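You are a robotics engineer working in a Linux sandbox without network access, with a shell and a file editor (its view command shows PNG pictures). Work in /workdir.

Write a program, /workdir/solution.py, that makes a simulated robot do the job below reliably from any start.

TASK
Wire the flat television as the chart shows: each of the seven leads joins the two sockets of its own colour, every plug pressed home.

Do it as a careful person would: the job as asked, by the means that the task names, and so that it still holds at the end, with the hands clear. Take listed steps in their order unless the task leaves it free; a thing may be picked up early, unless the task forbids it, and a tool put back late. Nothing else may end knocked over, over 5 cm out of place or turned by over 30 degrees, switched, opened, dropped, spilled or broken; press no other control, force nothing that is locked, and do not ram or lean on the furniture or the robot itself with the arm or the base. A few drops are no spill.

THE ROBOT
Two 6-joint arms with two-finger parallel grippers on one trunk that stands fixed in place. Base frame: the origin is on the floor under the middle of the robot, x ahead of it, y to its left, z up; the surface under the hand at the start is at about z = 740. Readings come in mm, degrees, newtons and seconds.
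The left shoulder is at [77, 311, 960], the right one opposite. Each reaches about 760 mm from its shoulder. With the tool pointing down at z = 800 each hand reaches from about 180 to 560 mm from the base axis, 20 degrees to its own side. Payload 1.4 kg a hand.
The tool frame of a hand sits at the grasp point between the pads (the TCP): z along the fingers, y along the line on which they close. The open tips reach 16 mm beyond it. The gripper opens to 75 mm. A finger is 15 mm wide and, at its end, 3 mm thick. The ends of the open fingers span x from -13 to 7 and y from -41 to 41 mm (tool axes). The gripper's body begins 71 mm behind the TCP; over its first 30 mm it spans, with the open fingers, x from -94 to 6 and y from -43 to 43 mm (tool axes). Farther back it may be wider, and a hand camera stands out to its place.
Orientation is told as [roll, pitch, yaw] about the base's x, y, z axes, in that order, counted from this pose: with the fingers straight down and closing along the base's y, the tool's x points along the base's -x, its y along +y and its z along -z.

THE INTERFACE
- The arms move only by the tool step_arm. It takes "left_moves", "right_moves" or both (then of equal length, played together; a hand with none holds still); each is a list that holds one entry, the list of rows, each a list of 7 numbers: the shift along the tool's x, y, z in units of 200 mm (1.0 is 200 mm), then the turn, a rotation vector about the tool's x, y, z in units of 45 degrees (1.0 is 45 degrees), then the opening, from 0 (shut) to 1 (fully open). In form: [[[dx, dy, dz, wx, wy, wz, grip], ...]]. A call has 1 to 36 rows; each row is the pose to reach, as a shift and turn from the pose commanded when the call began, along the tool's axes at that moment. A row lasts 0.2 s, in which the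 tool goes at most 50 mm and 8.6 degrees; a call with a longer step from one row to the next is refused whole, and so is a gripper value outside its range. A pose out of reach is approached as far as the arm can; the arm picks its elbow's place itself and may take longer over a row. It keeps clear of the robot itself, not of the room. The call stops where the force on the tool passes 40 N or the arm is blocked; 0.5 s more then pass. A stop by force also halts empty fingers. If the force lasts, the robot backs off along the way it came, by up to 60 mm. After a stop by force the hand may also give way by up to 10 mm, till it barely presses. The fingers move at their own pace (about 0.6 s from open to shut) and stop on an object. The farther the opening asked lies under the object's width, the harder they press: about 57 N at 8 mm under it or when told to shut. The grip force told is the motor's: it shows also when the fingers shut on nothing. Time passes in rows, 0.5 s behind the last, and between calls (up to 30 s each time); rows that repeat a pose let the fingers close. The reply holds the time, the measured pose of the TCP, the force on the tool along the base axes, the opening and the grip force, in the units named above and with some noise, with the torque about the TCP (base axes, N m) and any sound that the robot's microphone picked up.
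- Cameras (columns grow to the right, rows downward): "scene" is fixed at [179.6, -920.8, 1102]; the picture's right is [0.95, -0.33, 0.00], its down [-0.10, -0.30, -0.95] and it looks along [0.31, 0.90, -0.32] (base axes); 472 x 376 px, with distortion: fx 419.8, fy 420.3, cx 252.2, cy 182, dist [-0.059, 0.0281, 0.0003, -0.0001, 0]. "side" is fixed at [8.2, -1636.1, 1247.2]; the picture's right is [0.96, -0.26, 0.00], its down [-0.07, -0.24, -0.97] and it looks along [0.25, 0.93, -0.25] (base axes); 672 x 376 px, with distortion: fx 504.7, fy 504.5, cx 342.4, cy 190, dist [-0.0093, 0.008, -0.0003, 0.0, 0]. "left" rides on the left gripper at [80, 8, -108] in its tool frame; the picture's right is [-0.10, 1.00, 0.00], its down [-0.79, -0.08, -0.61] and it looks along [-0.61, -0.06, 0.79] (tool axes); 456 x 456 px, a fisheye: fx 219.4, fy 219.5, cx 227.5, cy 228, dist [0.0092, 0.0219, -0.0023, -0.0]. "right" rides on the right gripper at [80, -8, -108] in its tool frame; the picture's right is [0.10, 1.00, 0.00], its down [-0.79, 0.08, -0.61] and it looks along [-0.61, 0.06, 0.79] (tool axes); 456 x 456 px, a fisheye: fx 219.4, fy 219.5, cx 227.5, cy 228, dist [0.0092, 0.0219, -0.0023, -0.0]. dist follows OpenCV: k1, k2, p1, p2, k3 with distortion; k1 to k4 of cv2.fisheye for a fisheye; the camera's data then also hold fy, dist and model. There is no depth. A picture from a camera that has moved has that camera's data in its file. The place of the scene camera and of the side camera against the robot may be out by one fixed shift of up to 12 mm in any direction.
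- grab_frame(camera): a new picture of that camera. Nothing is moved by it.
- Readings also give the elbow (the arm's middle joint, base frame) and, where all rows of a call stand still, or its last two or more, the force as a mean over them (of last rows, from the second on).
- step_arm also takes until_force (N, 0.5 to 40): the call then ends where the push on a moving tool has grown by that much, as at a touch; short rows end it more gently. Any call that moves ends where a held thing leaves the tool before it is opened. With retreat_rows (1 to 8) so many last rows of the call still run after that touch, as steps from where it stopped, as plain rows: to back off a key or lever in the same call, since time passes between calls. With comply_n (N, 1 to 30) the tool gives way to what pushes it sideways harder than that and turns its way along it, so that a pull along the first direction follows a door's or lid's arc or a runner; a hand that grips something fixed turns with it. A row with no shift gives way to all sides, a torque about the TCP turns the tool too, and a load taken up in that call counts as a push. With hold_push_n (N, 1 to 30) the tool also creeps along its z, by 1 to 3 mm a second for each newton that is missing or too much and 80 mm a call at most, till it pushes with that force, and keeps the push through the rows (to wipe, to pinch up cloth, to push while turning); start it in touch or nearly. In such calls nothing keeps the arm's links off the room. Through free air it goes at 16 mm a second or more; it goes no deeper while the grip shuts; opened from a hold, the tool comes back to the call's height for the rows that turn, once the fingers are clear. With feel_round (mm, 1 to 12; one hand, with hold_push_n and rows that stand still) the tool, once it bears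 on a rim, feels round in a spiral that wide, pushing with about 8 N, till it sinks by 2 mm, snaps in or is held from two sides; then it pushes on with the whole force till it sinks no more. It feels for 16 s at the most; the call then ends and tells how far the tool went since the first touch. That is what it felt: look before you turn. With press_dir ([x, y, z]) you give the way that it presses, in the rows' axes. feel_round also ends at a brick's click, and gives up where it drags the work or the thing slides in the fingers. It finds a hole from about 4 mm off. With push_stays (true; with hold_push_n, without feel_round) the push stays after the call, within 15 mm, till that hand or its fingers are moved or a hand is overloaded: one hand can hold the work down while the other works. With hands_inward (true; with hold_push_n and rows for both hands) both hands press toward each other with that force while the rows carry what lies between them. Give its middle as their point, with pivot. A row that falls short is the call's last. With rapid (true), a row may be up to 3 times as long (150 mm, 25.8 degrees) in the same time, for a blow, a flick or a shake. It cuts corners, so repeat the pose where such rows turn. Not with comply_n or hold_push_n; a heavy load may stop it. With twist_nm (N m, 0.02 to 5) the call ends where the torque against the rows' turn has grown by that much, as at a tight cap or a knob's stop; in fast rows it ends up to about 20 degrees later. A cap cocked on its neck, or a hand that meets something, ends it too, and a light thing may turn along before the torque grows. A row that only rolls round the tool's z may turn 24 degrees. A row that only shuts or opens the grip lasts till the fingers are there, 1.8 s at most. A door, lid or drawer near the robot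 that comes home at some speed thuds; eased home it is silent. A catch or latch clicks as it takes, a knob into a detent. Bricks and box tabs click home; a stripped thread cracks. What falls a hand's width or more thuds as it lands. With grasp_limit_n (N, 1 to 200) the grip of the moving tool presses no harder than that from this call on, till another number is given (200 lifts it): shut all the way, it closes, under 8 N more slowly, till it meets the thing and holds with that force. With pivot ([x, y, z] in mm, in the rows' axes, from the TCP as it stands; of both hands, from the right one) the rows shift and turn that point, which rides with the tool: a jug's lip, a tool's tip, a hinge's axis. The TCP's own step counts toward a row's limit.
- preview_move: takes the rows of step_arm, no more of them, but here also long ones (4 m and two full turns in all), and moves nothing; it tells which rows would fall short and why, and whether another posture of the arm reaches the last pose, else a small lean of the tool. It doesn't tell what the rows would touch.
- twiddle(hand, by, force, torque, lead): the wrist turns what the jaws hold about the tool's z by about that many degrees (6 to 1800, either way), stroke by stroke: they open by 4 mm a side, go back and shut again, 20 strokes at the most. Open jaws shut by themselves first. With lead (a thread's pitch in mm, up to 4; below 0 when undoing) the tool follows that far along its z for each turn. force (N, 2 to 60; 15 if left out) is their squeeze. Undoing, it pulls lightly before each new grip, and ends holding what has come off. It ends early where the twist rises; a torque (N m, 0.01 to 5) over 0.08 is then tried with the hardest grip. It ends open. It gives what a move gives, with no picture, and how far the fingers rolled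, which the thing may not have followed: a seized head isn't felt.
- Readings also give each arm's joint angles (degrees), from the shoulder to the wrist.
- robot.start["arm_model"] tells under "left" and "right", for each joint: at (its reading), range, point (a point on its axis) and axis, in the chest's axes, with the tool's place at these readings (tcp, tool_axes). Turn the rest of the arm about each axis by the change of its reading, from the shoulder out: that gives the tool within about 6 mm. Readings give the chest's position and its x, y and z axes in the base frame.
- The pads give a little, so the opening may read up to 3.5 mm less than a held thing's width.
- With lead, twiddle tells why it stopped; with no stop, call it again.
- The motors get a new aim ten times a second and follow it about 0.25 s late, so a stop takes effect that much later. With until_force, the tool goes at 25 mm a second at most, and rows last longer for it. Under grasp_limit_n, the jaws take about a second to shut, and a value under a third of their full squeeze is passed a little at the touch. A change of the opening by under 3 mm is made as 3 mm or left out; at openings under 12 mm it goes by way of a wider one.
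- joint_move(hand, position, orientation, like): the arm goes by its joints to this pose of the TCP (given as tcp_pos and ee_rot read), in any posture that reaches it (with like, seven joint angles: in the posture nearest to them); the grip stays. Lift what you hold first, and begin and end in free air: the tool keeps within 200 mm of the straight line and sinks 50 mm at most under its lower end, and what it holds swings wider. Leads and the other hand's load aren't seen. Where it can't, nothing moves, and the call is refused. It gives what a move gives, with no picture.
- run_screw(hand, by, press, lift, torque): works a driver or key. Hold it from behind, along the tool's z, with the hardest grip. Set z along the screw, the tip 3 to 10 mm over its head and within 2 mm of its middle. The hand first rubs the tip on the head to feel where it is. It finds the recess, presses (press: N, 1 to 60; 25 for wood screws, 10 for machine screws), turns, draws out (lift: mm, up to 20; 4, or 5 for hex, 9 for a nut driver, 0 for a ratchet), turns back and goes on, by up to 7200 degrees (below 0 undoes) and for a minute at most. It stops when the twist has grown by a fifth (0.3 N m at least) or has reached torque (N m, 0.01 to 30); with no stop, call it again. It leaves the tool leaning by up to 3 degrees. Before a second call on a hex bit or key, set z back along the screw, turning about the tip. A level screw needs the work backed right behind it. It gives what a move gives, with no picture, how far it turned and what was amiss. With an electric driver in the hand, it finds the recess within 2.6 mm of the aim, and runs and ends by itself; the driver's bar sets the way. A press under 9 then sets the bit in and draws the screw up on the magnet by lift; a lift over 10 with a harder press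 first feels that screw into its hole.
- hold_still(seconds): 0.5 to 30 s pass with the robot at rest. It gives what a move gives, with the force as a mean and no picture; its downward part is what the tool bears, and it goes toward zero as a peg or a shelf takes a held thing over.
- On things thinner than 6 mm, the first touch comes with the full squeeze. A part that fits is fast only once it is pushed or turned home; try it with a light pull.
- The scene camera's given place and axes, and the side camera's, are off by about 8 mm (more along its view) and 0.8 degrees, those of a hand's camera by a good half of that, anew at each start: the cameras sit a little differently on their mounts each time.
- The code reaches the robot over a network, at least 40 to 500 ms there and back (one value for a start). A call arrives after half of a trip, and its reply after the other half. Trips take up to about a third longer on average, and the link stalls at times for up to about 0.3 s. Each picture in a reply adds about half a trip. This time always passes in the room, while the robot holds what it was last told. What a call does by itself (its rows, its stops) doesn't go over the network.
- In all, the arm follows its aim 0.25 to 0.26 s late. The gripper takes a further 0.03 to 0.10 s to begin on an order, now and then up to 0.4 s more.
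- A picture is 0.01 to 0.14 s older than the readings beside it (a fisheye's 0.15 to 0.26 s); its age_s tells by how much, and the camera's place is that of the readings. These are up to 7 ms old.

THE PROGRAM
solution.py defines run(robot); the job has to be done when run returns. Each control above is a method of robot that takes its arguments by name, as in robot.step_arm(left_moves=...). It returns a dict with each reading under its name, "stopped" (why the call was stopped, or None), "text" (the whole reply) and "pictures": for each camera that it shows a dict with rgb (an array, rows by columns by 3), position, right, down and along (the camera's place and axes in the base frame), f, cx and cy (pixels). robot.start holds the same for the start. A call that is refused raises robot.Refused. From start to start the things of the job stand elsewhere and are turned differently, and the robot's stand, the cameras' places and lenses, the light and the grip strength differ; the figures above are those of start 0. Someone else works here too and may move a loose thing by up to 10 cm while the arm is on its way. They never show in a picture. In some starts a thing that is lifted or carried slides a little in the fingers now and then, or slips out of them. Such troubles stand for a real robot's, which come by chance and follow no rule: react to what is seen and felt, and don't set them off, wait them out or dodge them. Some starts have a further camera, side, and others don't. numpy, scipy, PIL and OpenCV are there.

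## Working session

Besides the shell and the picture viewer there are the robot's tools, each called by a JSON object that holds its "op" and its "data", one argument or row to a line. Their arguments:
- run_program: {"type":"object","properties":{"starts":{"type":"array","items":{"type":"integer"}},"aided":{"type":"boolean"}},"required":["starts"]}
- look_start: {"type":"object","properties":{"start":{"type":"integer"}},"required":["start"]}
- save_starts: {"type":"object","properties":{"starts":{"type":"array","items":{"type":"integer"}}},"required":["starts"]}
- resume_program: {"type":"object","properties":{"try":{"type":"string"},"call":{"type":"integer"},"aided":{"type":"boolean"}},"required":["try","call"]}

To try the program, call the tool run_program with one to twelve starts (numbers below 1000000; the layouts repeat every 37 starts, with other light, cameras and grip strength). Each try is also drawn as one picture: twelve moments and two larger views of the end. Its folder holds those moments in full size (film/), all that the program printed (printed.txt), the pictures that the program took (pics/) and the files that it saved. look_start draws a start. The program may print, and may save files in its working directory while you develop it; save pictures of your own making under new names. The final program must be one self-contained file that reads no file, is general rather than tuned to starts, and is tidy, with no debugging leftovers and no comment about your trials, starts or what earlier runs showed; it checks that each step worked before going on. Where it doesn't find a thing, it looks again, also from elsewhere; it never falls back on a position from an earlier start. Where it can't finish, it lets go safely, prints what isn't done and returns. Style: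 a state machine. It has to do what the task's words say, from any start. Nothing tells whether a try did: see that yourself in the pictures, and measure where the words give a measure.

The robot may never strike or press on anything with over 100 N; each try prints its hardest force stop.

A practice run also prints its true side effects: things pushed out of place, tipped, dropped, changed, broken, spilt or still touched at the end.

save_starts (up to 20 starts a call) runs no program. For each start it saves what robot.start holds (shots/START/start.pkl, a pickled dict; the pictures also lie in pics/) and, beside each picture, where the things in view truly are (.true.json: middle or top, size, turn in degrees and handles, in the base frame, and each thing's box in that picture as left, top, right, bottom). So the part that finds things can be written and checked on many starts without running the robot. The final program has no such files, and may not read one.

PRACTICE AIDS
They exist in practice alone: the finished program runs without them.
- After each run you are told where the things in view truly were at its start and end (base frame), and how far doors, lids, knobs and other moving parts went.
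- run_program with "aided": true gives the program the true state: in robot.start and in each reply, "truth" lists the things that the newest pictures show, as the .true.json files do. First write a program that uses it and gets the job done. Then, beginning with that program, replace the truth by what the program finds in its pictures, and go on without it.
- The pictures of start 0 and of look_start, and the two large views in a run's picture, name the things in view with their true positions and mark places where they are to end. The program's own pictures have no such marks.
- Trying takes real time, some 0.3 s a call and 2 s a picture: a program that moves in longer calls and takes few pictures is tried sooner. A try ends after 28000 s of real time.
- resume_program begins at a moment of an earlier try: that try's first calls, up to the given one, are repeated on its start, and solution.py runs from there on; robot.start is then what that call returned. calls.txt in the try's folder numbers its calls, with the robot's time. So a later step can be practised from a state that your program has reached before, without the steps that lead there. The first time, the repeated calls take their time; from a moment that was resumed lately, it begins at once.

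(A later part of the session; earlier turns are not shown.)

```bash
cd /workdir && cat src/e_cell.py && sed -n 1,260p src/f_job.py
```

```text
# ---------------------------------------------------------------- both arms and the lead between them

class Cell:
    """The arms in the room, what they hold of the lead at hand, and the moves that have to respect both."""

    def __init__(self, robot):
        self.arms, self.room = Arms(robot), Room()
        self.colour, self.holds = None, {}

    def posture(self, hand):
        return Posture(hand, self.arms.joints(hand), self.arms.opening[hand])

    def anchors(self):
        """The backs of this lead's seated plugs."""
        return [place(self.room.socket(*key)) + (SEAT_HEIGHT + PLUG_BACK) * Z
                for key in self.room.seated if key[0] == self.colour]

    def load_cost(self, postures):
        """The cost of pulling the held lead taut, or of dragging its plugs over things."""
        ends, length, cost = self.anchors(), LEAD_LENGTH.get(self.colour, 0) - 7 - 2 * PLUG_BACK, 0
        for hand, hold in self.holds.items():
            ends.append(hold.outlet(postures[hand].tool)[0])
            length -= max(hold.stub - PLUG_BACK, 0)
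            cost = cost + 2 * lack(self.room.clearance(place(postures[hand].tool @ hold.plug)) - PLUG_TIP, 25)
        if self.holds and len(ends) > 1:
            return cost + 3 * lack(length - norm(ends[0] - ends[1]), 25)
        for hand, hold in self.holds.items():
            hanging = place(hold.hanging(postures[hand].tool, self.colour))
            cost = cost + lack(self.room.clearance(hanging) - PLUG_TIP, 70)
            cost = cost + 0.3 * lack(postures[OTHER[hand]].distance(hanging[..., None, :], 12), 25)
        return cost

    def travel(self, goals, load=True):
        """Bring the hands to their goals by a way that keeps clear of everything; an arm without a goal stays."""
        start = np.concatenate([self.arms.joints(hand) for hand in HANDS])
        end = np.concatenate([inverse(hand, goals[hand])[0] if hand in goals else self.arms.joints(hand) for hand in HANDS])
        free = np.repeat([hand in goals for hand in HANDS], 6)

        def course(x, count):
            t = np.linspace(0, 1, count + 2)[1:-1, None]
            paced = t + np.tanh(x[:, None, 12:]).repeat(6, -1) * np.sin(np.pi * t) / np.pi
            return start + (end - start) * paced + free * x[:, None, :12] * np.sqrt(np.sin(np.pi * t))

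        def cost(x):
            q = course(x, 11)
            postures = {hand: Posture(hand, q[..., 6 * i:6 * i + 6], self.arms.opening[hand]) for i, hand in enumerate(HANDS)}
            total = sum(self.room.strain(postures[hand]) for hand in goals) + postures["left"].crowding(postures["right"])
            return (total + load * self.load_cost(postures)).mean(-1) + np.square(x[:, :12] / 100).sum(-1)

        x = np.zeros(14)
        if cost(x[None])[0] > 0.03:
            x, _ = optimise(cost, x, np.array([8, 8, 10, 12, 10, 12] * 2 + [0.7, 0.7]), 160)
        count = int(np.clip(np.abs(end - start).max() / 8 + np.abs(x[:12]).max() / 3, 1, 9))
        q = np.vstack([course(x[None], count)[0], end])
        self.arms.sweep({hand: list(q[:, 6 * i:6 * i + 6]) for i, hand in enumerate(HANDS) if hand in goals})

    def viewpoint(self, hand, target, distance, yaw=0.0, pitch=0.0):
        """A pose, near the one asked for, from which the hand's camera has a free view of the target."""
        def poses(x):
            return shift(target) @ attitude(x[:, 0], x[:, 1]) @ shift(-CAMERA - x[:, 2:] * unit(Z - 0.12 * X))

        wanted, spread = np.array([yaw, pitch, distance]), np.array([30, 15, 40.0])
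        x, _ = optimise(lambda x: self.room.strain(Posture.at(hand, poses(x), self.arms.opening[hand]), 45)
                        + 0.05 * np.square((x - wanted) / spread).sum(-1), wanted, spread, 100)
        return poses(x[None])[0]

    def look_at(self, hand, target, distance, yaw=0.0, pitch=0.0):
        self.travel({hand: self.viewpoint(hand, target, distance, yaw, pitch), OTHER[hand]: PARK[OTHER[hand]]})
        return self.arms.look(hand)

    def meeting(self, holder, tool, plug, wanted, rolls, hanging):
        """For a stack of offers of a plug to the other hand: the costs, and that hand's poses.

        It may grip from either side and askew by one of the rolls, as its pads square the plug.
        It has to keep off a hanging cable; next to the holder's fingers it has to face them.
        """
        taker, offer = OTHER[holder], Posture.at(holder, tool, 2)
        rolls = np.array(rolls, float)
        pose = plug @ turn(Z, np.r_[rolls, rolls + 180][:, None]) @ inv(wanted.plug)
        near, far = (Posture.at(taker, pose @ shift(0, 0, -back), TAKE_GAP) for back in (0, 60))
        cost = self.room.strain(near) + self.room.strain(far) + offer.crowding(near, True) + offer.crowding(far, True)
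        cost += 0.2 * np.square(np.tile(rolls, 2) / 20)[:, None]
        if hanging:
            start, way = self.holds[holder].outlet(tool)
            cable = cable_curve(start, 0.45 * way, place(plug) - PLUG_BACK * plug[..., :3, 2], -plug[..., :3, 2], 17)
            cost += 1.5 * lack(box_distance(put(inv(pose), cable), *GRIPPER_BODY).min(-1), 22)
            cost += 0.5 * lack(offer.distance(cable[:, 5:], 0, FINGERS), 20)
        else:
            own, other = (unit(np.cross(hand[..., :3, 2], plug[..., :3, 2])) for hand in (tool, pose))
            cost += 1.5 * np.square(1 + (own * other).sum(-1))
        best, each = cost.argmin(0), np.arange(len(plug))
        holding = self.room.strain(offer) + self.room.strain(Posture.at(holder, tool @ shift(0, 0, -45), 20))
        return holding + cost[best, each], pose[best, each]

    def plan_hanging(self, holder, wanted, seen):
        """The cost, and poses of the holder, of the plug that hangs from it, and of the hand that grips there.

        Once the plug has been seen, the holder rather turns about the vertical alone, which leaves it hanging so.
        """
        hold, side, now = self.holds[holder], SIDE[holder], self.arms.tool(holder)
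        drift = np.eye(4) if seen is None else inv(hold.hanging(now, self.colour)) @ now @ seen

        def best_near(base, spread):
            def rate(x):
                tool = (shift(place(base) + x[:, :3]) @ turn(Z, x[:, 3]) @ frame(base[:3, :3])
                        @ turn(Y, x[:, 4]) @ turn(Z, x[:, 5]))
                plug = hold.hanging(tool, self.colour) @ drift
                cost, pose = self.meeting(holder, tool, plug, wanted, (0,) if seen is None else (-15, 0, 15), True)
                cost += lack(self.room.clearance(place(plug)), 115) + 0.25 * lack(1 - hold.outlet(tool)[1][:, 2], 1)
                return cost + 0.01 * np.square(x / spread).sum(-1), tool, plug, pose

            x, _ = optimise(lambda x: rate(x)[0], np.zeros(6), spread, 600)
            return [part[0] for part in rate(x[None])]

        if seen is not None:
            plan = best_near(now, np.array([50, 80, 30, 45, 8, 12.0]))
            if plan[0] < 0.8:
                return plan
        return best_near(shift(350, 40 * side, 1050) @ attitude(-75 * side, 45), np.array([50, 80, 30, 45, 20, 50.0]))

    def plan_stub(self, holder, wanted, seen):
        """The cost, and poses of the holder, of the plug next to its fingers, and of the hand that grips that plug."""
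        hold, side, anchors = self.holds[holder], SIDE[holder], self.anchors()
        centre = np.r_[anchors[0] + 100 * Z if anchors else (370, 0, 1040), -80 * side, 75, 0]
        spread = np.array([60, 60, 25, 25, 18, 55.0])
        askew = np.clip(hold.askew(wanted) / 3, -20, 20)
        now = self.arms.tool(holder)

        def rate(x):
            tool = shift(x[:, :3]) @ attitude(*x[:, 3:].T)
            plug = tool @ (hold.plug if seen is None else hold.seen)
            cost, pose = self.meeting(holder, tool, plug, wanted, (askew,), False)
            hanging = place(hold.hanging(tool, self.colour))
            cable = cable_curve(*hold.outlet(tool), anchors[0] if anchors else hanging, Z)
            if anchors:
                spare = hold.free_length(self.colour) - norm(np.diff(cable, axis=-2)).sum(-1)
                cost += 2 * lack(spare + 10, 20) + 0.05 * np.square((spare - 10) / 30)
            else:
                cost += lack(self.room.clearance(hanging), 90)
            eye = put(pose, [CAMERA - 20 * Z])
            sight = eye + np.linspace(0, 0.8, 7)[:, None] * (place(plug)[:, None] - eye)
            cost += 0.6 * lack(norm(cable[:, 2:, None] - sight[:, None]).min((1, 2)), 35)
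            cost += 0.3 * lack(Posture.at(OTHER[holder], pose, TAKE_GAP).distance(cable[:, 3:], 2), 20)
            cost += 0.3 * lack(Posture.at(holder, tool, 2).distance(cable[:, 3:], 2), 12)
            cost += (seen is not None) * 0.1 * np.square(tool[:, :3, :3] - now[:3, :3]).sum((1, 2))
            return cost + 0.005 * np.square((x - centre) / spread).sum(-1), tool, plug, pose

        x, _ = optimise(lambda x: rate(x)[0], centre, spread, 700)
        return [part[0] for part in rate(x[None])]

    def plan_escort(self, berth):
        """A pose for the helper that leaves the cable slack while the other hand seats its plug."""
        helper = OTHER[berth.hand]
        hold, side, busy = self.holds[helper], SIDE[helper], berth.postures(self.room.tv)
        busy = Posture(berth.hand, busy.q[:, None], 22)
        back = place(berth.seated(self.room.tv)) + PLUG_BACK * Z
        centre = np.r_[back + [0, 70 * side, 110], -75 * side, 55, 0]
        spread = np.array([60, 60, 30, 30, 20, 25.0])

        def cost(x):
            tool = shift(x[:, :3]) @ attitude(*x[:, 3:].T)
            posture, cable = Posture.at(helper, tool, 2), cable_curve(*hold.outlet(tool), back, Z)
            spare = hold.free_length(self.colour) - norm(np.diff(cable, axis=-2)).sum(-1)
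            return (self.room.strain(posture) + posture.crowding(busy).max(0) + 2 * lack(spare + 5, 20)
                    + lack(self.room.clearance(place(tool @ hold.plug)), 70)
                    + 0.01 * np.square((x - centre) / spread).sum(-1))

        x, _ = optimise(cost, centre, spread)
        return shift(x[:3]) @ attitude(*x[3:])


# ---------------------------------------------------------------- the job

CABLE_GAP, NARROW_GAP, WIDE_GAP = (0.25, 4.5), (10.5, 13.6), (13.6, 16.8)
TIP_PINCH_GAP = 2.15
BLUR_DEPTH = 4.0
MOST_SETBACKS, SETBACKS_PER_TURN = 24, 8

# Each go at a socket: how far behind and beside the slot's middle the tip lands, and how far the plug leans.
LANDINGS = ((3.2, 2.6, LEAN), (3.2, 2.2, LEAN + 3), (0.7, 2.6, LEAN + 3), (5.5, 2.6, LEAN + 6),
            (3.2, 3.5, LEAN + 6), (-1.0, 2.6, LEAN), (3.2, 1.5, LEAN), (7.0, 2.6, LEAN + 3))


class Job(Cell):
    """The state machine: each state is a method that does one step, checks it, and returns the next state."""

    def __init__(self, robot):
        super().__init__(robot)
        self.order, self.lies, self.wiring, self.seen_tv = [], {}, None, None
        self.setbacks, self.swaps, self.grudges = Counter(), Counter(), Counter()
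        self.failed, self.in_a_row, self.inspections = None, 0, 0

    def run(self):
        state = self.survey
        while state:
            try:
                state, done = state(), state
                if done not in (self.decide, self.recover):
                    self.in_a_row = 0
            except (Setback, self.arms.robot.Refused) as setback:
                print(f"{self.colour or 'start'}, {state.__name__}: {setback}")
                self.setbacks[self.colour] += 1
                self.failed, self.in_a_row = state, self.in_a_row + 1
                state = self.recover if self.setbacks[self.colour] < MOST_SETBACKS + 6 else None
        missing = [colour for colour in SOCKETS if not self.wired(colour)]
        print(f"Not wired: {', '.join(missing)}." if missing else "All seven leads are wired.")

    def wired(self, colour):
        return {(colour, 0), (colour, 1)} <= self.room.seated

    # ---- looking round and deciding

    def survey(self):
        """Calibrate cameras and arms on the television, find the leads, and settle their order."""
        arms, room = self.arms, self.room
        for hand in HANDS:
            arms.home(hand)
        for hand in HANDS:
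            arms.grip(hand, FULL_OPEN)
            for x in (330, 420, 500):
                if arms.calibrate(hand):
                    break
                self.look_at(hand, (x, 480 * SIDE[hand], TABLE_Z), 330)
        sightings = []
        for hand in HANDS:
            side = SIDE[hand]
            for yaw, pitch, distance, aside in ((0, 5, 360, 0), (-45, 20, 270, 0), (15, 0, 250, 70), (-90, 25, 230, -50),
                                                (-85, 45, 190, 0)):
                known = any(seen[0] == hand for seen in sightings)
                view = self.look_at(hand, put(room.tv, [(0, aside * side, 0)])[0], distance, yaw * side, pitch)
                tv, found = find_tv(view, room.tv, 15 if known else 80)
                if found > 0.6:
                    sightings.append((hand, arms.joints(hand) - arms.offset[hand], inv(view.tool) @ tv))
                    offsets, room.tv = fit_offsets(sightings, tv)
                    arms.correct(offsets)
        if min(sum(seen[0] == hand for seen in sightings) for hand in HANDS) < 3:
            raise Setback("the television was not seen well enough")
        scores = dict.fromkeys(SOCKETS, 0.45)
        for x in (330, 520):
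            middle = place(room.tv)[1]
            self.travel({hand: self.viewpoint(hand, (x, middle + 340 * SIDE[hand], TABLE_Z), 360) for hand in HANDS})
            for view in [arms.look(hand) for hand in HANDS]:
                for colour in (colour for colour in SOCKETS if scores[colour] < 0.9):
                    path, score = find_lead(view, colour, room.on_table)
                    if score > scores[colour]:
                        scores[colour], self.lies[colour] = score, path.mean(0)
        self.order = plan_order(room, {colour: self.picker(colour) for colour in SOCKETS})
        return self.decide

    def nearer(self, point):
        return "left" if point[1] > place(self.room.tv)[1] else "right"

    def picker(self, colour):
        return self.nearer(self.lies[colour]) if colour in self.lies else None

    def decide(self):
        """Choose the lead, the way to wire it and the next step, from what is seated and what is held."""
        if any(not hold.stub for hold in self.holds.values()):
            return self.seat if len(self.holds) == 2 or self.anchors() else self.hand_over
        if not self.holds:
            waiting = [colour for colour in self.order if not self.wired(colour) and self.setbacks[colour] < MOST_SETBACKS]
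            if not waiting:
                self.colour = None
                return self.inspect
            colour = min(waiting, key=lambda colour: self.setbacks[colour] // SETBACKS_PER_TURN)
            self.colour, self.in_a_row = colour, self.in_a_row * (colour == self.colour)
        choices = [(cost + effort + self.grudges[first.name] + self.grudges[second.name], step, (first, second))
                   for cost, first, second in wirings(self.room, self.colour) for effort, step in self.steps(first, second)]
        _, step, self.wiring = min(choices, key=lambda choice: choice[0])
        return step

    def steps(self, first, second):
        """The steps that lead on to this wiring, each with the effort that is still to come."""
        swap, hold = 0.3 + 0.15 * self.swaps[self.colour], self.holds.get(OTHER[first.hand])
        if first.key in self.room.seated:
            if hold:
                return [(hold.awkwardness(second.hold), self.take_stub)]
            return [] if self.holds else [(0, self.unplug)]
        if not self.holds:
            return [(swap * hand_overs(self.picker(self.colour), first, second), self.fetch)]
        if not hold:
            return [(swap, self.hand_over)]
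        berth, step = (first, self.take_stub) if first.steep else (second, self.take_hanging)
        return [(hold.awkwardness(berth.hold), step), (2 * swap, self.hand_over)]

    def berth(self):
        return self.wiring[self.wiring[0].key in self.room.seated]

    # ---- fetching a lead

    def locate(self):
        """Find the lead at hand; returns the hand on that side, its view, the lead's course, and the ground under it."""
        room, colour, best = self.room, self.colour, (0.0,)
        beside = [flat_ground(np.array([x, place(room.tv)[1] + side * y, 0]))
                  for y in (300, 480) for x in (320, 520) for side in (1, -1)]
        spots = [*beside, *put(room.tv, [(0, 90, 0), (0, -90, 0)])]
        if colour in self.lies:
            spots = sorted([self.lies[colour], *spots], key=lambda spot: norm(spot - self.lies[colour]))
        alike = put(room.tv, [(*xy, 0) for name, pair in SOCKETS.items() if HUES.get(name) == HUES.get(colour) for xy in pair])

        def anywhere(points):
            free = norm(points[..., None, :] - alike).min(-1) > 17
            return free & (room.on_table(points) | (room.off_tv(points) < 40))

        for count, spot in enumerate(spots):
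            hand = self.nearer(spot)
            self.arms.opening[hand] = FULL_OPEN
            view = self.look_at(hand, room.ground(spot), 320)
            searches = [(room.on_table, flat_ground)] + [(anywhere, room.ground)] * bool(room.off_tv(spot) < 20)
            for allowed, ground in searches:
                path, score = find_lead(view, colour, allowed, ground)
                best = max(best, (score, hand, view, path, ground), key=lambda found: found[0])
            if best[0] > max(0.74 - 0.04 * count, 0.5):
                break
        if best[0] < 0.35:
            raise Setback("the lead was not found")
        self.lies[colour] = best[3].mean(0)
        return best[1:]

    def plan_pick(self, hand, view, path):
        """The best grip on a lying cable near the plug at the start of its course: cost, tool pose and hold."""
        room, (first, second) = self.room, self.wiring
        step, flip, pitch = (a.ravel() for a in np.meshgrid(np.arange(5, 10), (0, 180), np.arange(-24, 37, 6.0)))
        yaw = heading(path[step + 1] - path[step - 1]) + flip
        corner = np.clip(pitch / 2, -5, 5)[:, None] * X + 15.5 * Z
        tool = shift(path[step] - 4 * Z) @ attitude(yaw, pitch) @ shift(-corner)
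        holds = [Hold.on_cable(90, 90 + p - f, s * TRACE_STEP) for s, f, p in zip(step, flip, pitch)]
        wanted = (first if first.steep else second).hold
        swaps = np.array([1 if hand == first.hand else 2 * (hold.awkwardness(wanted) > 0.5) for hold in holds])
        posture = Posture.at(hand, tool, 20)
        footprint = put(shift(path[step]) @ turn(Z, yaw), [(x, y, 0) for x in (-9, -3, 3, 9) for y in range(-15, 16, 3)])
        beside_tv = (room.clearance(posture.balls, False) - RADII).min(-1)
        beside_sockets = posture.distance(put(room.tv, [(*xy, -5) for pair in SOCKETS.values() for xy in pair]), 11)
        cost = (room.strain(posture, 12, FINGERS) + room.strain(Posture.at(hand, shift(0, 0, 60) @ tool, 20))
                + 3 * lack(np.where(room.off_tv(path[step]) < 0, beside_sockets, beside_tv), 6)
                + 1.5 * np.tanh(clutter(view, self.colour, footprint).sum(-1) / 2) + 0.3 * swaps
                + np.square(pitch / 40) + np.square((step * TRACE_STEP - STUB) / 35)
                + 0.1 * self.in_a_row * RANDOM.normal(size=len(step)))
        best = np.argmin(cost)
        return cost[best], tool[best], holds[best], path

    def fetch(self):
        """Pinch the lead's cable just behind a plug and lift it."""
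        arms = self.arms
        hand, view, whole, ground = self.locate()
        picks = [(*self.plan_pick(hand, view, path), hand) for path in (whole, whole[::-1]) for hand in HANDS]
        cost, tool, hold, whole, hand = min(picks, key=lambda pick: pick[0])
        if cost > 6:
            raise Setback("the lead lies out of reach")
        arms.opening[hand] = 20
        self.travel({hand: shift(0, 0, 70) @ tool, OTHER[hand]: PARK[OTHER[hand]]})
        away = arms.run_up(hand, tool, shift(0, 0, 20) @ tool)
        arms.close_in(hand, shift(0, 0, 35) @ tool, away)
        view = arms.look(hand)
        path, score = find_lead(view, self.colour, lambda points: norm(points - whole[0]) < 28, ground, False)
        if score < 0.4:
            raise Setback("the lead is no longer there")
        _, tool, hold, _ = self.plan_pick(hand, view, path)
        arms.close_in(hand, shift(0, 0, 3) @ tool, away)
        arms.push(hand, (shift(0, 0, -1) @ tool, place(tool), -7 * Z, 3))
        arms.grip(hand, 0)
        arms.glide(hand, shift(0, 0, 5) @ tool, shift(0, 0, 25) @ tool, step=12)
        if not CABLE_GAP[0] < arms.gap(hand) < (TIP_PINCH_GAP if self.in_a_row < 2 else CABLE_GAP[1]):
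            arms.glide(hand, shift(0, 0, 6) @ tool)
            arms.grip(hand, 20)
            raise Setback("the cable is not well between the fingers")
        self.holds[hand] = hold
        over = (whole[-1] - whole[0]) * [0.55, 0.55, 0] + 230 * Z

        def lifted(x):
            return shift(x[:, :3] + over + place(tool)) @ attitude(heading(-tool[:3, 0]), x[:, 3])

        def cost(x):
            return self.room.strain(Posture.at(hand, lifted(x), 2)) + np.square(x / [200, 200, 60, 150]).sum(-1)

        x, _ = optimise(cost, np.zeros(4), np.array([50, 50, 15, 20.0]), 100)
        self.travel({hand: lifted(x[None])[0]}, load=False)
        self.measure_stub(hand)
        return self.decide

    def measure_stub(self, hand):
        """Look at the plug next to the fingers that hold the cable; returns its pose."""
        hold = self.holds[hand]
        plug = self.arms.tool(hand) @ hold.plug
        if hold.tilt > 0:
            view, droop = self.arms.look(hand), np.cross(plug[:3, 2], -Z)
            prior = shift(6 * np.cross(droop, plug[:3, 2])) @ frame((turn(droop, 15) @ plug)[:3, :3], place(plug))
            seen, found = find_plug(view, self.colour, prior, (9, 9, 6, 12, 12, 50))
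            if found <= 0.4:
                seen, found = find_plug(view, self.colour, prior, (16, 16, 12, 25, 25, 50))
            if found > 0.4:
                plug, local = seen, inv(view.tool) @ seen
                self.holds[hand] = Hold.on_cable(Hold(local).roll, hold.tilt, norm(place(local) - CABLE_POINT))
                self.holds[hand].seen = local
        return plug

    # ---- from hand to hand

    def spot(self, hand, plug, *spreads):
        """The plug's pose in a new picture, sought as widely as the first spread that finds it."""
        view = self.arms.look(hand)
        for spread in spreads:
            seen, found = find_plug(view, self.colour, plug, spread)
            if found > 0.4:
                return seen
        raise Setback("the plug is not where it should be")

    def meet(self, holder, wanted, hanging):
        """Bring the hands together till the free one is just short of its grip; returns the plug's pose."""
        arms, hand, seen = self.arms, OTHER[holder], None
        arms.opening[hand] = TAKE_GAP
        for _ in range(5):
            cost, tool, plug, goal = (self.plan_hanging if hanging else self.plan_stub)(holder, wanted, seen)
            if cost > 4:
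                break
            self.travel({holder: tool, hand: goal @ shift(0, 0, -70)})
            arms.robot.hold_still(seconds=1.5)
            if hanging:
                plug = self.spot(hand, plug, (18, 18, 18, 14, 14, 60), (30, 30, 30, 25, 25, 60))
            else:
                plug = self.measure_stub(holder)
            goal = shift(place(plug) - place(goal @ wanted.plug)) @ goal @ shift(0, 0, -40)
            if Posture.at(hand, goal, TAKE_GAP).crowding(self.posture(holder), True) < 1 < inverse(hand, goal)[1]:
                arms.glide(hand, goal)
                near, wide = (9, 9, 6, 6, 6, 20), (9, 9, 6, 12, 12, 60)
                plug = self.spot(hand, plug, wide if hanging or self.in_a_row else near, (16, 16, 14, 18, 18, 60))
            reach, goal = self.grasp_pose(hand, wanted, plug, hanging)
            if reach < cost + 1 and norm(untwist(inv(arms.tool(hand)) @ goal)[3:]) < 40:
                return plug
            seen = inv(arms.tool(holder)) @ plug
        raise Setback("the hands cannot meet at the plug")
```

```bash
cd /workdir && sed -n 260,540p src/f_job.py; cat dev/hook.py dev/x2.py; cat sm.py
```

```text
        raise Setback("the hands cannot meet at the plug")

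    def grasp_pose(self, hand, wanted, plug, hanging):
        holder = OTHER[hand]
        costs, poses = self.meeting(holder, self.arms.tool(holder)[None], plug[None], wanted, range(-24, 25, 4), hanging)
        return costs[0], poses[0]

    def take(self, hand, wanted, hanging):
        """Steer the open fingers to a grip on, or just behind, a plug that the other hand offers, and shut them."""
        arms = self.arms
        plug = self.meet(OTHER[hand], wanted, hanging)
        goal = self.grasp_pose(hand, wanted, plug, hanging)[1]
        tolerance, rest = np.array([4, 5, 2.5] if wanted.stub else [2, 3, 2]), place(plug)
        for back in (30, 14, 0, 0, 0, 0):
            better = self.grasp_pose(hand, wanted, plug, hanging)[1]
            if back and norm(untwist(inv(goal) @ better)[3:]) < 30:
                goal = better
            if back or norm(place(plug) - rest) < 9:
                rest = place(plug)
            elif hanging:
                # The gripper's body has met the cable; laid flatter, it stands back from it.
                goal = goal @ turn(Y, -3)
            goal = shift(rest - place(goal @ wanted.plug)) @ goal
            if inverse(hand, goal)[1] < 2:
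                raise Setback("the plug is out of reach")
            arms.close_in(hand, goal @ shift(0, 0, -back), arms.run_up(hand, goal, goal @ shift(0, 0, -16)))
            # From close by, the camera sees the plug square on, which hardly shows its tilt.
            tilts = (6, 0.7 + back / 10)[::1 if wanted.wide else -1]
            plug = self.spot(hand, plug, (6, 6, 5, *tilts, 12 + back / 2), (12, 12, 9, 9, 9, 30))
            local = inv(arms.tool(hand)) @ plug
            miss = norm((place(local) - place(wanted.plug)) / tolerance)
            if not back and miss < 1.2:
                break
        if miss > 3.5:
            raise Setback("the plug gives way to the fingers")
        arms.grip(hand, 0)
        low, high = CABLE_GAP if wanted.stub else WIDE_GAP if wanted.wide else NARROW_GAP
        if low < arms.gap(hand) < high:
            if wanted.stub:
                self.holds[hand] = Hold.on_cable(Hold(local).roll)
                return
            self.holds[hand] = Hold(local)
            if self.measure_grasp(hand, arms.look(hand), wanted, 1.0):
                return
        self.let_go(hand, TAKE_GAP)
        raise Setback("the grip did not close well")

    def measure_grasp(self, hand, view, wanted, doubt):
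        """Find how the plug sits in the fingers; returns whether it can be seated like that.

        Its distance from the camera and its tilt show poorly, so they only change as far as they are in doubt.
        """
        hold, tilt = self.holds[hand], doubt ** 2 / 3
        spread = (doubt, 0.5, 2, 0.7, tilt, 0.7) if wanted.wide else (0.5, doubt, 2, tilt, 0.7, 0.7)
        prior = shift(place(hold.plug) * [1, 0, 1]) @ turn(Y, hold.tilt) @ turn(Z, 0 if wanted.wide else 90)
        plug, found = find_plug(view, self.colour, view.tool @ prior, spread)
        if doubt < 1 and (found < 0.3 or norm(place(plug) - place(view.tool @ prior)) > 2):
            return self.measure_grasp(hand, view, wanted, 3.0)
        if found < 0.25:
            return False
        self.holds[hand] = hold = Hold(inv(view.tool) @ plug)
        error = place(inv(wanted.plug) @ hold.plug)
        slack = 0 if doubt == 1 else 3
        return -4 - slack < error[2] < 6 + slack and norm(error[:2]) < 7 + slack and abs(hold.tilt - wanted.tilt) < 13 + 2 * slack

    def let_go(self, hand, opening):
        """Open a hand and draw it back."""
        self.holds.pop(hand, None)
        self.arms.grip(hand, opening)
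        tool = self.arms.tool(hand)
        self.arms.glide(hand, tool @ shift(0, 0, -20), tool @ shift(0, 0, -45), step=15)

    def hand_over(self):
        """The free hand pinches the cable above the hanging plug; a hand that only held the cable lets go."""
        (holder, hold), = self.holds.items()
        first, second = self.wiring
        self.take(OTHER[holder], Hold.on_cable((first if first.steep and hold.stub else second).hold.roll), True)
        self.swaps[self.colour] += 1
        if hold.stub:
            self.let_go(holder, 24)
        self.measure_stub(OTHER[holder])
        return self.decide

    def take_hanging(self):
        """The inserter takes the plug that hangs from the helper."""
        berth = self.berth()
        self.take(berth.hand, berth.hold, True)
        return self.decide

    def take_stub(self):
        """The inserter takes the plug next to the helper's fingers, and the helper lets go."""
        berth = self.berth()
        self.take(berth.hand, berth.hold, False)
        self.let_go(OTHER[berth.hand], 10)
        return self.decide

    # ---- seating a plug

    def track(self, hand):
        """Take a picture close to the television, and find the television in it anew."""
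        view = self.arms.look(hand)
        tv, found = view.fit(TV_SHARP.outline, self.seen_tv, self.seen_tv, [10, 10, 10, 3, 3, 3], (6, 4, 3, 2, 2, 1.5))
        if found < 0.5:
            tv, found = max((tv, found), track_tv(view, self.room.tv, 5, 1.2), key=lambda fit: fit[1])
        if found < 0.35:
            raise Setback("the sockets cannot be made out")
        self.seen_tv = tv
        return view

    def sight(self, berth):
        """Look at the held plug and its socket; returns the tip's place at the mouth.

        How far off the tip is, is the least certain; so also the height at which it shows over the slot's middle.
        """
        view = self.track(berth.hand)
        if not self.measure_grasp(berth.hand, view, berth.hold, 0.05):
            raise Setback("the plug has shifted in the fingers")
        tip = put(view.tool @ self.holds[berth.hand].plug, [PLUG_TIP * Z])[0]
        # Blur makes the plug look smaller, and so farther off against the sockets, than it is.
        self.seen_tv = shift(BLUR_DEPTH * unit(tip - view.eye)) @ self.seen_tv
        tip, eye = put(inv(berth.mouth(self.seen_tv)), [tip, view.eye])
        return tip, tip[2] - tip[0] * (tip - eye)[2] / (tip - eye)[0]

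    def tool_for(self, berth, tip, lean=0.0, side=0.0):
        return berth.plug(self.seen_tv, tip, lean, side) @ inv(self.holds[berth.hand].plug)

    def bear(self, berth, *stages):
        """Press the tip through stages, each (place at the mouth, leans, force, rows)."""
        mouth = berth.mouth(self.seen_tv)
        self.arms.push(berth.hand, *((self.tool_for(berth, np.array(tip, float), *leans), put(mouth, [tip])[0],
                                      mouth[:3, :3] @ force, rows) for tip, leans, force, rows in stages))

    def land(self, berth, aim, leans):
        """Set the leaning plug's tip down on a point of the socket's mouth."""
        tool = self.tool_for(berth, aim, *leans)
        away = self.arms.run_up(berth.hand, tool, shift(0, 0, 10) @ tool)
        for _ in range(4):
            self.arms.close_in(berth.hand, self.tool_for(berth, aim + 7 * Z, *leans), away)
            if norm((self.sight(berth)[0] - aim - 7 * Z) / [3, 2.2, 3]) < 1:
                break
        self.arms.close_in(berth.hand, self.tool_for(berth, aim, *leans), away)

    def enter(self, berth, aim, leans):
        """Slide the tongue's low corner into a corner of the slot and stand the plug up; returns whether it is in."""
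        side = np.sign(leans[1])
        across, along = ((8, 3 * side), (3, 8 * side)) if berth.hold.wide else ((3, 7 * side), (9, 2 * side))
        halfway = aim * ([0, 1, 0] if berth.hold.wide else [1, 0, 0])
        self.bear(berth, (aim, leans, (1, side, -6), 2), (halfway, leans, (*across, -8), 5),
                  (-1.5 * Z, leans, (*along, -10), 5), (-1.5 * Z, leans, (*along, -10), 1),
                  (-3 * Z, (0, 0), (0.6 * along[0], 0.5 * along[1], -13), 7))
        tip, height = self.sight(berth)
        return abs(tip[1]) < 1.6 and abs(tip[0]) < 5.5 and height < 0.8

    def press(self, berth):
        """Push the entered plug, rocking it a little, till it snaps; returns whether it is home."""
        home = (SEAT_HEIGHT - PLUG_TIP) * Z
        for force, leans in ((22, (0, 0)), (27, (-4, 0)), (27, (4, 2)), (31, (0, -3)), (35, (0, 0))):
            if not self.arms.latched:
                self.bear(berth, (home, leans, (1.5, 0, -force), 4))
        self.bear(berth, (home, (0, 0), (0, 0, -4), 3), (home, (0, 0), (0, 0, -1), 1))
        tip, height = self.sight(berth)
        return abs(tip[1]) < 2 and abs(tip[0]) < 8 and height < (-3.5 if self.arms.latched else -6.2)

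    def seat(self):
        """Bring the held plug to its socket and press it home."""
        arms, berth = self.arms, self.berth()
        hand, helper = berth.hand, OTHER[berth.hand]
        self.seen_tv, arms.latched = self.room.tv, False
        sides = sorted((SIDE_LEAN, -SIDE_LEAN), key=lambda side: self.room.strain(
            Posture.at(hand, self.tool_for(berth, 3 * Z, LEAN, side), 22), 10, FINGERS) - 1e-4 * side * berth.yaw)
        self.travel({hand: self.tool_for(berth, 35 * Z, LEAN, sides[0]),
                     helper: self.plan_escort(berth) if helper in self.holds else PARK[helper]})
        self.sight(berth)
        for count, (back, aside, lean) in enumerate(LANDINGS):
            side = sides[count % 3 == 2]
            aim = np.array([-back, -aside * np.sign(side), 0.5])
            self.land(berth, aim, (lean, side))
            if (self.enter(berth, aim, (lean, side)) or arms.latched) and self.press(berth):
                self.room.seated.add(berth.key)
                self.let_go(hand, 26)
                return self.decide
            tool = arms.tool(hand)
            arms.glide(hand, tool, shift(0, 0, 12) @ tool, shift(0, 0, 24) @ tool, step=10)
        raise Setback("the plug does not go in")

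    # ---- setbacks and the end

    def unplug(self):
        """Pull the lead's seated plug out again, as the way to get hold of its loose end."""
        arms, berth = self.arms, self.wiring[0]
        hand, self.seen_tv = berth.hand, self.room.tv
        arms.opening[hand] = 32
        tool = berth.seated(self.seen_tv) @ inv(berth.hold.plug)
        self.travel({hand: tool @ shift(0, 0, -55), OTHER[hand]: PARK[OTHER[hand]]})
        away = arms.run_up(hand, tool, tool @ shift(0, 0, -16))
        for back in (28, 10, 0):
            self.track(hand)
            tool = berth.seated(self.seen_tv) @ inv(berth.hold.plug) @ shift(-2, 0, 3.5)
            arms.close_in(hand, tool @ shift(0, 0, -back), away)
        arms.grip(hand, 0)
        low, high = WIDE_GAP if berth.hold.wide else NARROW_GAP
        if low < arms.gap(hand) < high:
            tool = arms.tool(hand)
            for force in (16, 20, 24, 28, 32, 36):
                arms.push(hand, (tool, place(tool @ berth.hold.plug), force * Z, 3))
                if place(arms.tool(hand))[2] > place(tool)[2] + 25:
                    break
            arms.glide(hand, shift(0, 0, 60) @ tool)
            if place(arms.tool(hand))[2] > place(tool)[2] + 40 and low < arms.gap(hand):
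                self.room.seated.discard(berth.key)
                self.holds[hand] = berth.hold
                self.measure_grasp(hand, arms.look(hand), berth.hold, 3.0)
                return self.decide
            arms.glide(hand, tool)
        self.let_go(hand, 32)
        raise Setback("the plug does not come out")

    def lay_down(self):
        """Put the held lead down on the table, on the side of the hand that holds it."""
        hand = max(self.holds, key=lambda hand: self.holds[hand].stub)
        if OTHER[hand] in self.holds:
            self.let_go(OTHER[hand], 26)
        y = place(self.room.tv)[1] + 290 * SIDE[hand]
        self.travel({hand: shift(500, y, 1010) @ attitude(0, 30), OTHER[hand]: PARK[OTHER[hand]]})
        self.arms.glide(hand, *(shift(x, y, z) @ attitude(0, pitch)
                                for x, z, pitch in ((470, 910, 20), (400, 830, 10), (320, 765, 0))))
        self.let_go(hand, 26)
        self.lies[self.colour] = np.array([410, y, TABLE_Z])
        return self.decide

    def recover(self):
        """Take stock of what is still held and step back; the longer a step fails, the further back it starts again."""
        arms, failed = self.arms, self.failed
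        if not self.order:
            return self.survey if self.in_a_row < 4 else self.finish
        for hand in HANDS:
            tool = arms.tool(hand)
            if hand in self.holds and arms.gap(hand) < CABLE_GAP[0]:
                del self.holds[hand]
                self.lies[self.colour] = self.room.ground(place(tool))
            if failed == self.seat and arms.latched and hand in self.holds and not self.holds[hand].stub:
                self.room.seated.add(self.berth().key)
                self.let_go(hand, 26)
                return self.decide
            if hand not in self.holds and arms.opening[hand] < 20:
                arms.grip(hand, 26)
            if self.room.clearance(place(tool)) < 45:
                arms.glide(hand, shift(0, 0, 25) @ tool, shift(0, 0, 70) @ tool)
            elif hand not in self.holds and failed not in (self.fetch, self.recover):
                arms.glide(hand, tool @ shift(0, 0, -45))
        if failed in (self.take_hanging, self.take_stub, self.seat, self.unplug):
            self.grudges[(self.wiring[0] if failed == self.unplug else self.berth()).name] += 0.25
        stuck = self.in_a_row >= 4 or self.setbacks[self.colour] >= MOST_SETBACKS
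        for hand, hold in list(self.holds.items()):
            if not hold.stub and (failed == self.seat and self.in_a_row >= 2 or arms.gap(hand) < NARROW_GAP[0]):
                if len(self.holds) == 2 or self.anchors():
                    self.let_go(hand, TAKE_GAP)
                else:
                    stuck = True
        if stuck and self.holds:
            if not self.anchors():
                return self.lay_down
            self.let_go(next(iter(self.holds)), 26)
        return self.decide

    def inspect(self):
        """Look over all sockets once more."""
        for hand in HANDS:
            self.arms.opening[hand] = FULL_OPEN
            self.seen_tv = self.room.tv
            self.look_at(hand, put(self.room.tv, [(0, 80 * SIDE[hand], 0)])[0], 260)
        return self.finish

    def finish(self):
        self.travel(PARK)
        return None




# ---- development hooks
import pickle, time, traceback
np.set_printoptions(precision=1, suppress=True, linewidth=200)
LOGF = open('log.txt', 'w'); LOOKS = []; J = [None]; NCALL = [0]; CAP = [99999]; WALL = Counter()
def log(*a):
    t = J[0].arms.reading['time_s'] if J[0] else 0
    print(f'{t:6.1f} #{NCALL[0]}', *a, file=LOGF, flush=True)
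class Proxy:
    def __init__(s, r): s.r = r; s.start = r.start; s.Refused = r.Refused; s.truth = r.start.get('truth')
    def __getattr__(s, n):
        def f(**k):
            if NCALL[0] >= CAP[0]: raise KeyError('cap')
            t0 = time.time(); rep = getattr(s.r, n)(**k); NCALL[0] += 1; WALL[n] += time.time() - t0; WALL['n' + n] += 1
            if rep.get('truth'): s.truth = rep['truth']
            odd = [l for l in rep['text'].split('\n') if l and not l.startswith(('time_s', 'left_', 'right_', 'chest', 'stops so far', 'left joints allow', 'right joints allow', 'head pan'))]
            if odd and n != 'grab_frame': log('   TEXT', n, odd)
            return rep
        return f
_look = Arms.look
def look(s, h):
    v = _look(s, h); p = dict(s.picture); p['rgb'] = None
    v.rec = dict(n=NCALL[0], h=h, pic=p, tool=v.tool, mount=s.mount[h], gap=v.gap, bal=s.balance[h], fits=[], truth=s.robot.truth, state=STATE[0], colour=J[0].colour, tv=J[0].room.tv)
    LOOKS.append(v.rec); return v
Arms.look = look
_fp = find_plug
def find_plug(view, colour, prior, spread):
    pose, f = _fp(view, colour, prior, spread); view.rec['fits'].append(('plug', colour, prior, np.array(spread), pose, f))
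    T = [np.array(t['centre']) for t in view.rec['truth'] or [] if t['name'] == colour + ' plug']
    c = put(pose, [(0, 0, 3.5)])[0]
    log('   plug', view.rec['h'][0], f'{f:.2f}', 'in tool', place(inv(view.tool) @ pose), round(Hold(inv(view.tool) @ pose).tilt), round(Hold(inv(view.tool) @ pose).roll), 'd', untwist(inv(prior) @ pose), 'err', min((c - t for t in T), key=norm) if T else '')
    return pose, f
_fl = find_lead
def find_lead(view, colour, *a, **k):
    p, sc = _fl(view, colour, *a, **k); view.rec['fits'].append(('lead', colour, p, sc))
    if sc > .3: log('   lead', colour, round(sc, 2), p[0], p[-1])
    return p, sc
_ft = find_tv
def find_tv(view, *a):
    p, f = _ft(view, *a); view.rec['fits'].append(('tv', p, f)); log('   tv', round(f, 2), untwist(p)); return p, f
_op = optimise
def optimise(cost, centre, *a):
    t = time.process_time(); x, c = _op(cost, centre, *a)
    if c > .15 or len(x) in (5, 6): log('   opt', len(x), round(c, 2), x if len(x) < 7 else '', round(time.process_time() - t, 1))
    return x, c
STATE = ['']
def wrap(cls, name, after=None, state=False):
    f = getattr(cls, name)
    def g(s, *a, **k):
        if state: STATE[0] = name; log(name.upper(), s.colour, [b.name for b in s.wiring or ()] if name != 'recover' else '', {h: (round(v.stub), round(v.tilt), round(v.roll)) for h, v in s.holds.items()})
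        try: r = f(s, *a, **k)
        except Setback as e:
            if state: log('SETBACK', e)
            raise
        if after: after(s, r, *a)
        return r
    g.__name__ = name; setattr(cls, name, g)
for n in ('survey', 'fetch', 'hand_over', 'take_hanging', 'take_stub', 'seat', 'unplug', 'lay_down', 'recover', 'finish', 'inspect'):
    if hasattr(Job, n): wrap(Job, n, state=True)
def true_plug(j, near):
    T = [t for t in j.arms.robot.truth or [] if t['name'] == j.colour + ' plug']
    return min(T, key=lambda t: norm(np.array(t['centre']) - near)) if T else None
def _sight(s, r, b):
    LOOKS[-1]['fits'].append(('tv', s.seen_tv, 1)); LOOKS[-1]['berth'] = (b.hand, b.colour, b.index, b.yaw, b.hold.tilt)
    pl = s.arms.tool(b.hand) @ s.holds[b.hand].plug
    p = inv(b.mouth(s.seen_tv)) @ pl @ inv(inv(b.mouth(s.seen_tv)) @ frame(b.seated(s.seen_tv)[:3, :3]))
    t = true_plug(s, place(pl))
    log('  tip', r[0], 'h %.1f' % r[1], 'rot', untwist(p)[3:], *(('true', b.mouth(s.seen_tv)[:3, :3].T @ (t['centre'] + 13.5 * pl[:3, 2] - place(b.mouth(s.seen_tv))), t['yaw'], t['tilt']) if t else ()))
wrap(Job, 'sight', _sight)
wrap(Job, 'press', lambda s, r, b: log(' PRESS', b.key, b.yaw, r, s.arms.latched))
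wrap(Job, 'enter', lambda s, r, b, aim, leans: log(' ENTER', b.name, aim, leans, r))
wrap(Arms, 'grip', lambda s, r, h, o: log('  grip', h, o, 'gap', s.gap(h), 'z', place(s.tool(h))))
wrap(Arms, 'push', lambda s, r, h, *st: log('  push', st[-1][2], 'F', np.array(s.reading[h + '_force'])))
def devrun(robot, main):
    t = time.process_time(); J[0] = Job(Proxy(robot))
    try: main(J[0])
    except Exception as e: print(repr(e)[:150]); log(traceback.format_exc())
    pickle.dump(LOOKS, open('L.pkl', 'wb'))
    print('seated', len(J[0].room.seated), 'cpu', round(time.process_time() - t)); log('WALL', {k: round(v) for k, v in WALL.items()})
_print = print
def print(*a, **k):
    if k or not str(a[0]).split(',')[0] in (*SOCKETS, 'start'): _print(*a, **k)
LAYOUTS = {0: [('blu', 357, 267), ('blu', 600, 248), ('bro', 500, -335), ('bro', 706, -254), ('ora', 306, 286), ('ora', 524, 391), ('red', 470, -473), ('red', 712, -388), ('yel', 410, 295), ('yel', 666, 287)], 1: [('blu', 308, 380), ('blu', 533, 285), ('bro', 353, -213), ('bro', 565, -275), ('ora', 354, 487), ('ora', 595, 489), ('red', 315, -370), ('red', 570, -340), ('yel', 194, 406), ('yel', 450, 393)], 2: [('blu', 271, 285), ('blu', 514, 280), ('bro', 195, -192), ('bro', 387, -302), ('ora', 304, 448), ('ora', 534, 521), ('red', 299, -326), ('red', 546, -392), ('yel', 200, 376), ('yel', 455, 357)], 3: [('blu', 180, 354), ('blu', 423, 362), ('bro', 206, -185), ('bro', 423, -224), ('ora', 198, 542), ('ora', 440, 535), ('red', 380, -278), ('red', 636, -276), ('yel', 210, 389), ('yel', 466, 374)], 4: [('blu', 384, 263), ('blu', 627, 252), ('bro', 384, -377), ('bro', 604, -354), ('ora', 297, 327), ('ora', 518, 424), ('red', 472, -375), ('red', 728, -390), ('yel', 380, 311), ('yel', 637, 297)], 5: [('blu', 202, 419), ('blu', 440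, 364), ('bro', 307, -204), ('bro', 524, -246), ('ora', 201, 559), ('ora', 439, 517), ('red', 192, -275), ('red', 446, -244), ('yel', 306, 376), ('yel', 560, 370)], 6: [('blu', 231, 300), ('blu', 474, 318), ('bro', 389, -269), ('bro', 572, -145), ('ora', 201, 378), ('ora', 425, 468), ('red', 300, -302), ('red', 536, -399), ('yel', 298, 335), ('yel', 551, 376)], 7: [('blu', 256, 404), ('blu', 497, 367), ('bro', 309, -254), ('bro', 528, -283), ('ora', 401, 548), ('ora', 641, 518), ('red', 241, -363), ('red', 496, -333), ('yel', 227, 456), ('yel', 480, 414)], 8: [('blu', 275, 352), ('blu', 518, 356), ('bro', 281, -154), ('bro', 469, -271), ('ora', 391, 533), ('ora', 629, 491), ('red', 339, -317), ('red', 589, -264), ('yel', 342, 315), ('yel', 583, 402)], 9: [('blu', 332, 345), ('blu', 573, 311), ('bro', 526, -340), ('bro', 712, -221), ('ora', 329, 491), ('ora', 570, 465), ('red', 372, -355), ('red', 627, -383), ('yel', 337, 389), ('yel', 592, 359)], 10: [('blu', 414, 292), ('blu', 657, 276), ('bro', 296, -233), ('bro', 509, -287), ('ora', 480, 440), ('ora', 719, 406), ('red', 377, -330), ('red', 629, -283), ('yel', 281, 304), ('yel', 535, 335)], 11: [('blu', 393, 267), ('blu', 636, 271), ('bro', 461, -334), ('bro', 674, -274), ('ora', 448, 325), ('ora', 688, 292), ('red', 429, -430), ('red', 663, -326), ('yel', 293, 312), ('yel', 536, 234)], 12: [('blu', 435, 329), ('blu', 653, 427), ('bro', 429, -265), ('bro', 650, -257), ('ora', 281, 400), ('ora', 521, 427), ('red', 340, -361), ('red', 596, -367), ('yel', 409, 400), ('yel', 653, 322)], 13: [('blu', 302, 396), ('blu', 544, 368), ('bro', 296, -231), ('bro', 514, -193), ('ora', 398, 607), ('ora', 609, 489), ('red', 444, -226), ('red', 671, -343), ('yel', 422, 421), ('yel', 678, 420)], 14: [('blu', 285, 349), ('blu', 528, 340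), ('bro', 266, -243), ('bro', 486, -221), ('ora', 405, 438), ('ora', 645, 438), ('red', 405, -327), ('red', 657, -370), ('yel', 396, 358), ('yel', 541, 525)], 15: [('blu', 458, 318), ('blu', 697, 270), ('bro', 383, -230), ('bro', 581, -322), ('ora', 405, 431), ('ora', 644, 464), ('red', 405, -310), ('red', 659, -339), ('yel', 524, 370), ('yel', 766, 285)], 16: [('blu', 190, 387), ('blu', 433, 401), ('bro', 243, -229), ('bro', 462, -203), ('ora', 219, 618), ('ora', 443, 526), ('red', 382, -272), ('red', 637, -289), ('yel', 367, 428), ('yel', 604, 527)], 17: [('blu', 404, 246), ('blu', 647, 239), ('bro', 306, -314), ('bro', 520, -370), ('ora', 305, 344), ('ora', 544, 315), ('red', 396, -350), ('red', 644, -411), ('yel', 424, 295), ('yel', 658, 193)], 18: [('blu', 368, 380), ('blu', 611, 364), ('bro', 281, -149), ('bro', 493, -158), ('ora', 193, 547), ('ora', 434, 533), ('red', 327, -268), ('red', 572, -340), ('yel', 204, 389), ('yel', 447, 472)], 19: [('blu', 339, 286), ('blu', 581, 314), ('bro', 448, -288), ('bro', 668, -269), ('ora', 324, 432), ('ora', 559, 488), ('red', 320, -308), ('red', 576, -287), ('yel', 338, 341), ('yel', 576, 436)]}
def layout(robot):
    mine = {(t['name'][:3], int(t['centre'][0]), int(t['centre'][1])) for t in robot.start.get('truth') or []}
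    return max(LAYOUTS, key=lambda k: len(mine & set(LAYOUTS[k])))
_po = plan_order
def plan_order(room, nearer):
    k = int(abs(room.tv[0, 3]) / 9) + int(abs(room.tv[1, 3]) / 9); names = list(SOCKETS); pick = {names[(k + 2 * i) % 7] for i in range(3)}
    p = _po(room, nearer); log(p, J[0].arms.offset); return [c for c in p if c in pick]
def run(robot):
    CAP[0] = 330
    devrun(robot, lambda j: j.run())
import sys,re,glob,collections
short={'FETCH':'F','HAND_OVER':'HO','TAKE_HANGING':'TH','TAKE_STUB':'TS','SEAT':'S','UNPLUG':'U','LAY_DOWN':'LAY','INSPECT':'I','FINISH':'END','SURVEY':'SV'}
why={'not well between':'pinch','no longer there':'gone','was not found':'nolead','lies out of reach':'far','not where it should':'noplug','cannot meet':'meet','plug is out of reach':'reach','gives way':'gives','did not close':'close','made out':'tv','has shifted':'shift','does not go in':'noin','come out':'noout','left the tool':'DROP','blocked':'BLOCK','force':'FORCE'}
tot=collections.Counter()
for d in sorted(glob.glob(f'runs/{sys.argv[1]}_start*'),key=lambda s:int(s.split('start')[1])):
    out=[];col=None;st=None
    try: lines=open(d+'/log.txt').read().split('\n')
    except: continue
    for l in lines:
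        w=l.split()
        if len(w)<3: continue
        if w[2] in short:
            if w[3]!=col: col=w[3]; out.append(f'[{col}]')
            st=short[w[2]]; out.append(st+w[1]); tot[st]+=1
        elif w[2]=='SETBACK':
            k=next((v for k,v in why.items() if k in l),l[20:60]); out[-1]+='!'+k; tot[st+'!'+k]+=1
        elif w[2]=='ENTER': out[-1]+='+' if w[-1]=='True' else '-'; tot['enter'+w[-1]]+=1
        elif w[2]=='PRESS': out[-1]+='P' if w[-2]=='True' else 'p'; tot['press'+w[-2]]+=1
        elif 'heard: pop' in l or 'heard: thud' in l: out[-1]+='(pop)' if 'pop' in l else '(thud)'
        elif w[2]=='WALL' and len(sys.argv)>2: out.append(l[12:])
        elif w[2]=='Traceback' and 'cap' not in ''.join(lines[-6:]): out.append('CRASH')
    print(d.split('start')[1]+':',' '.join(out))
print(dict(sorted(tot.items())))
```

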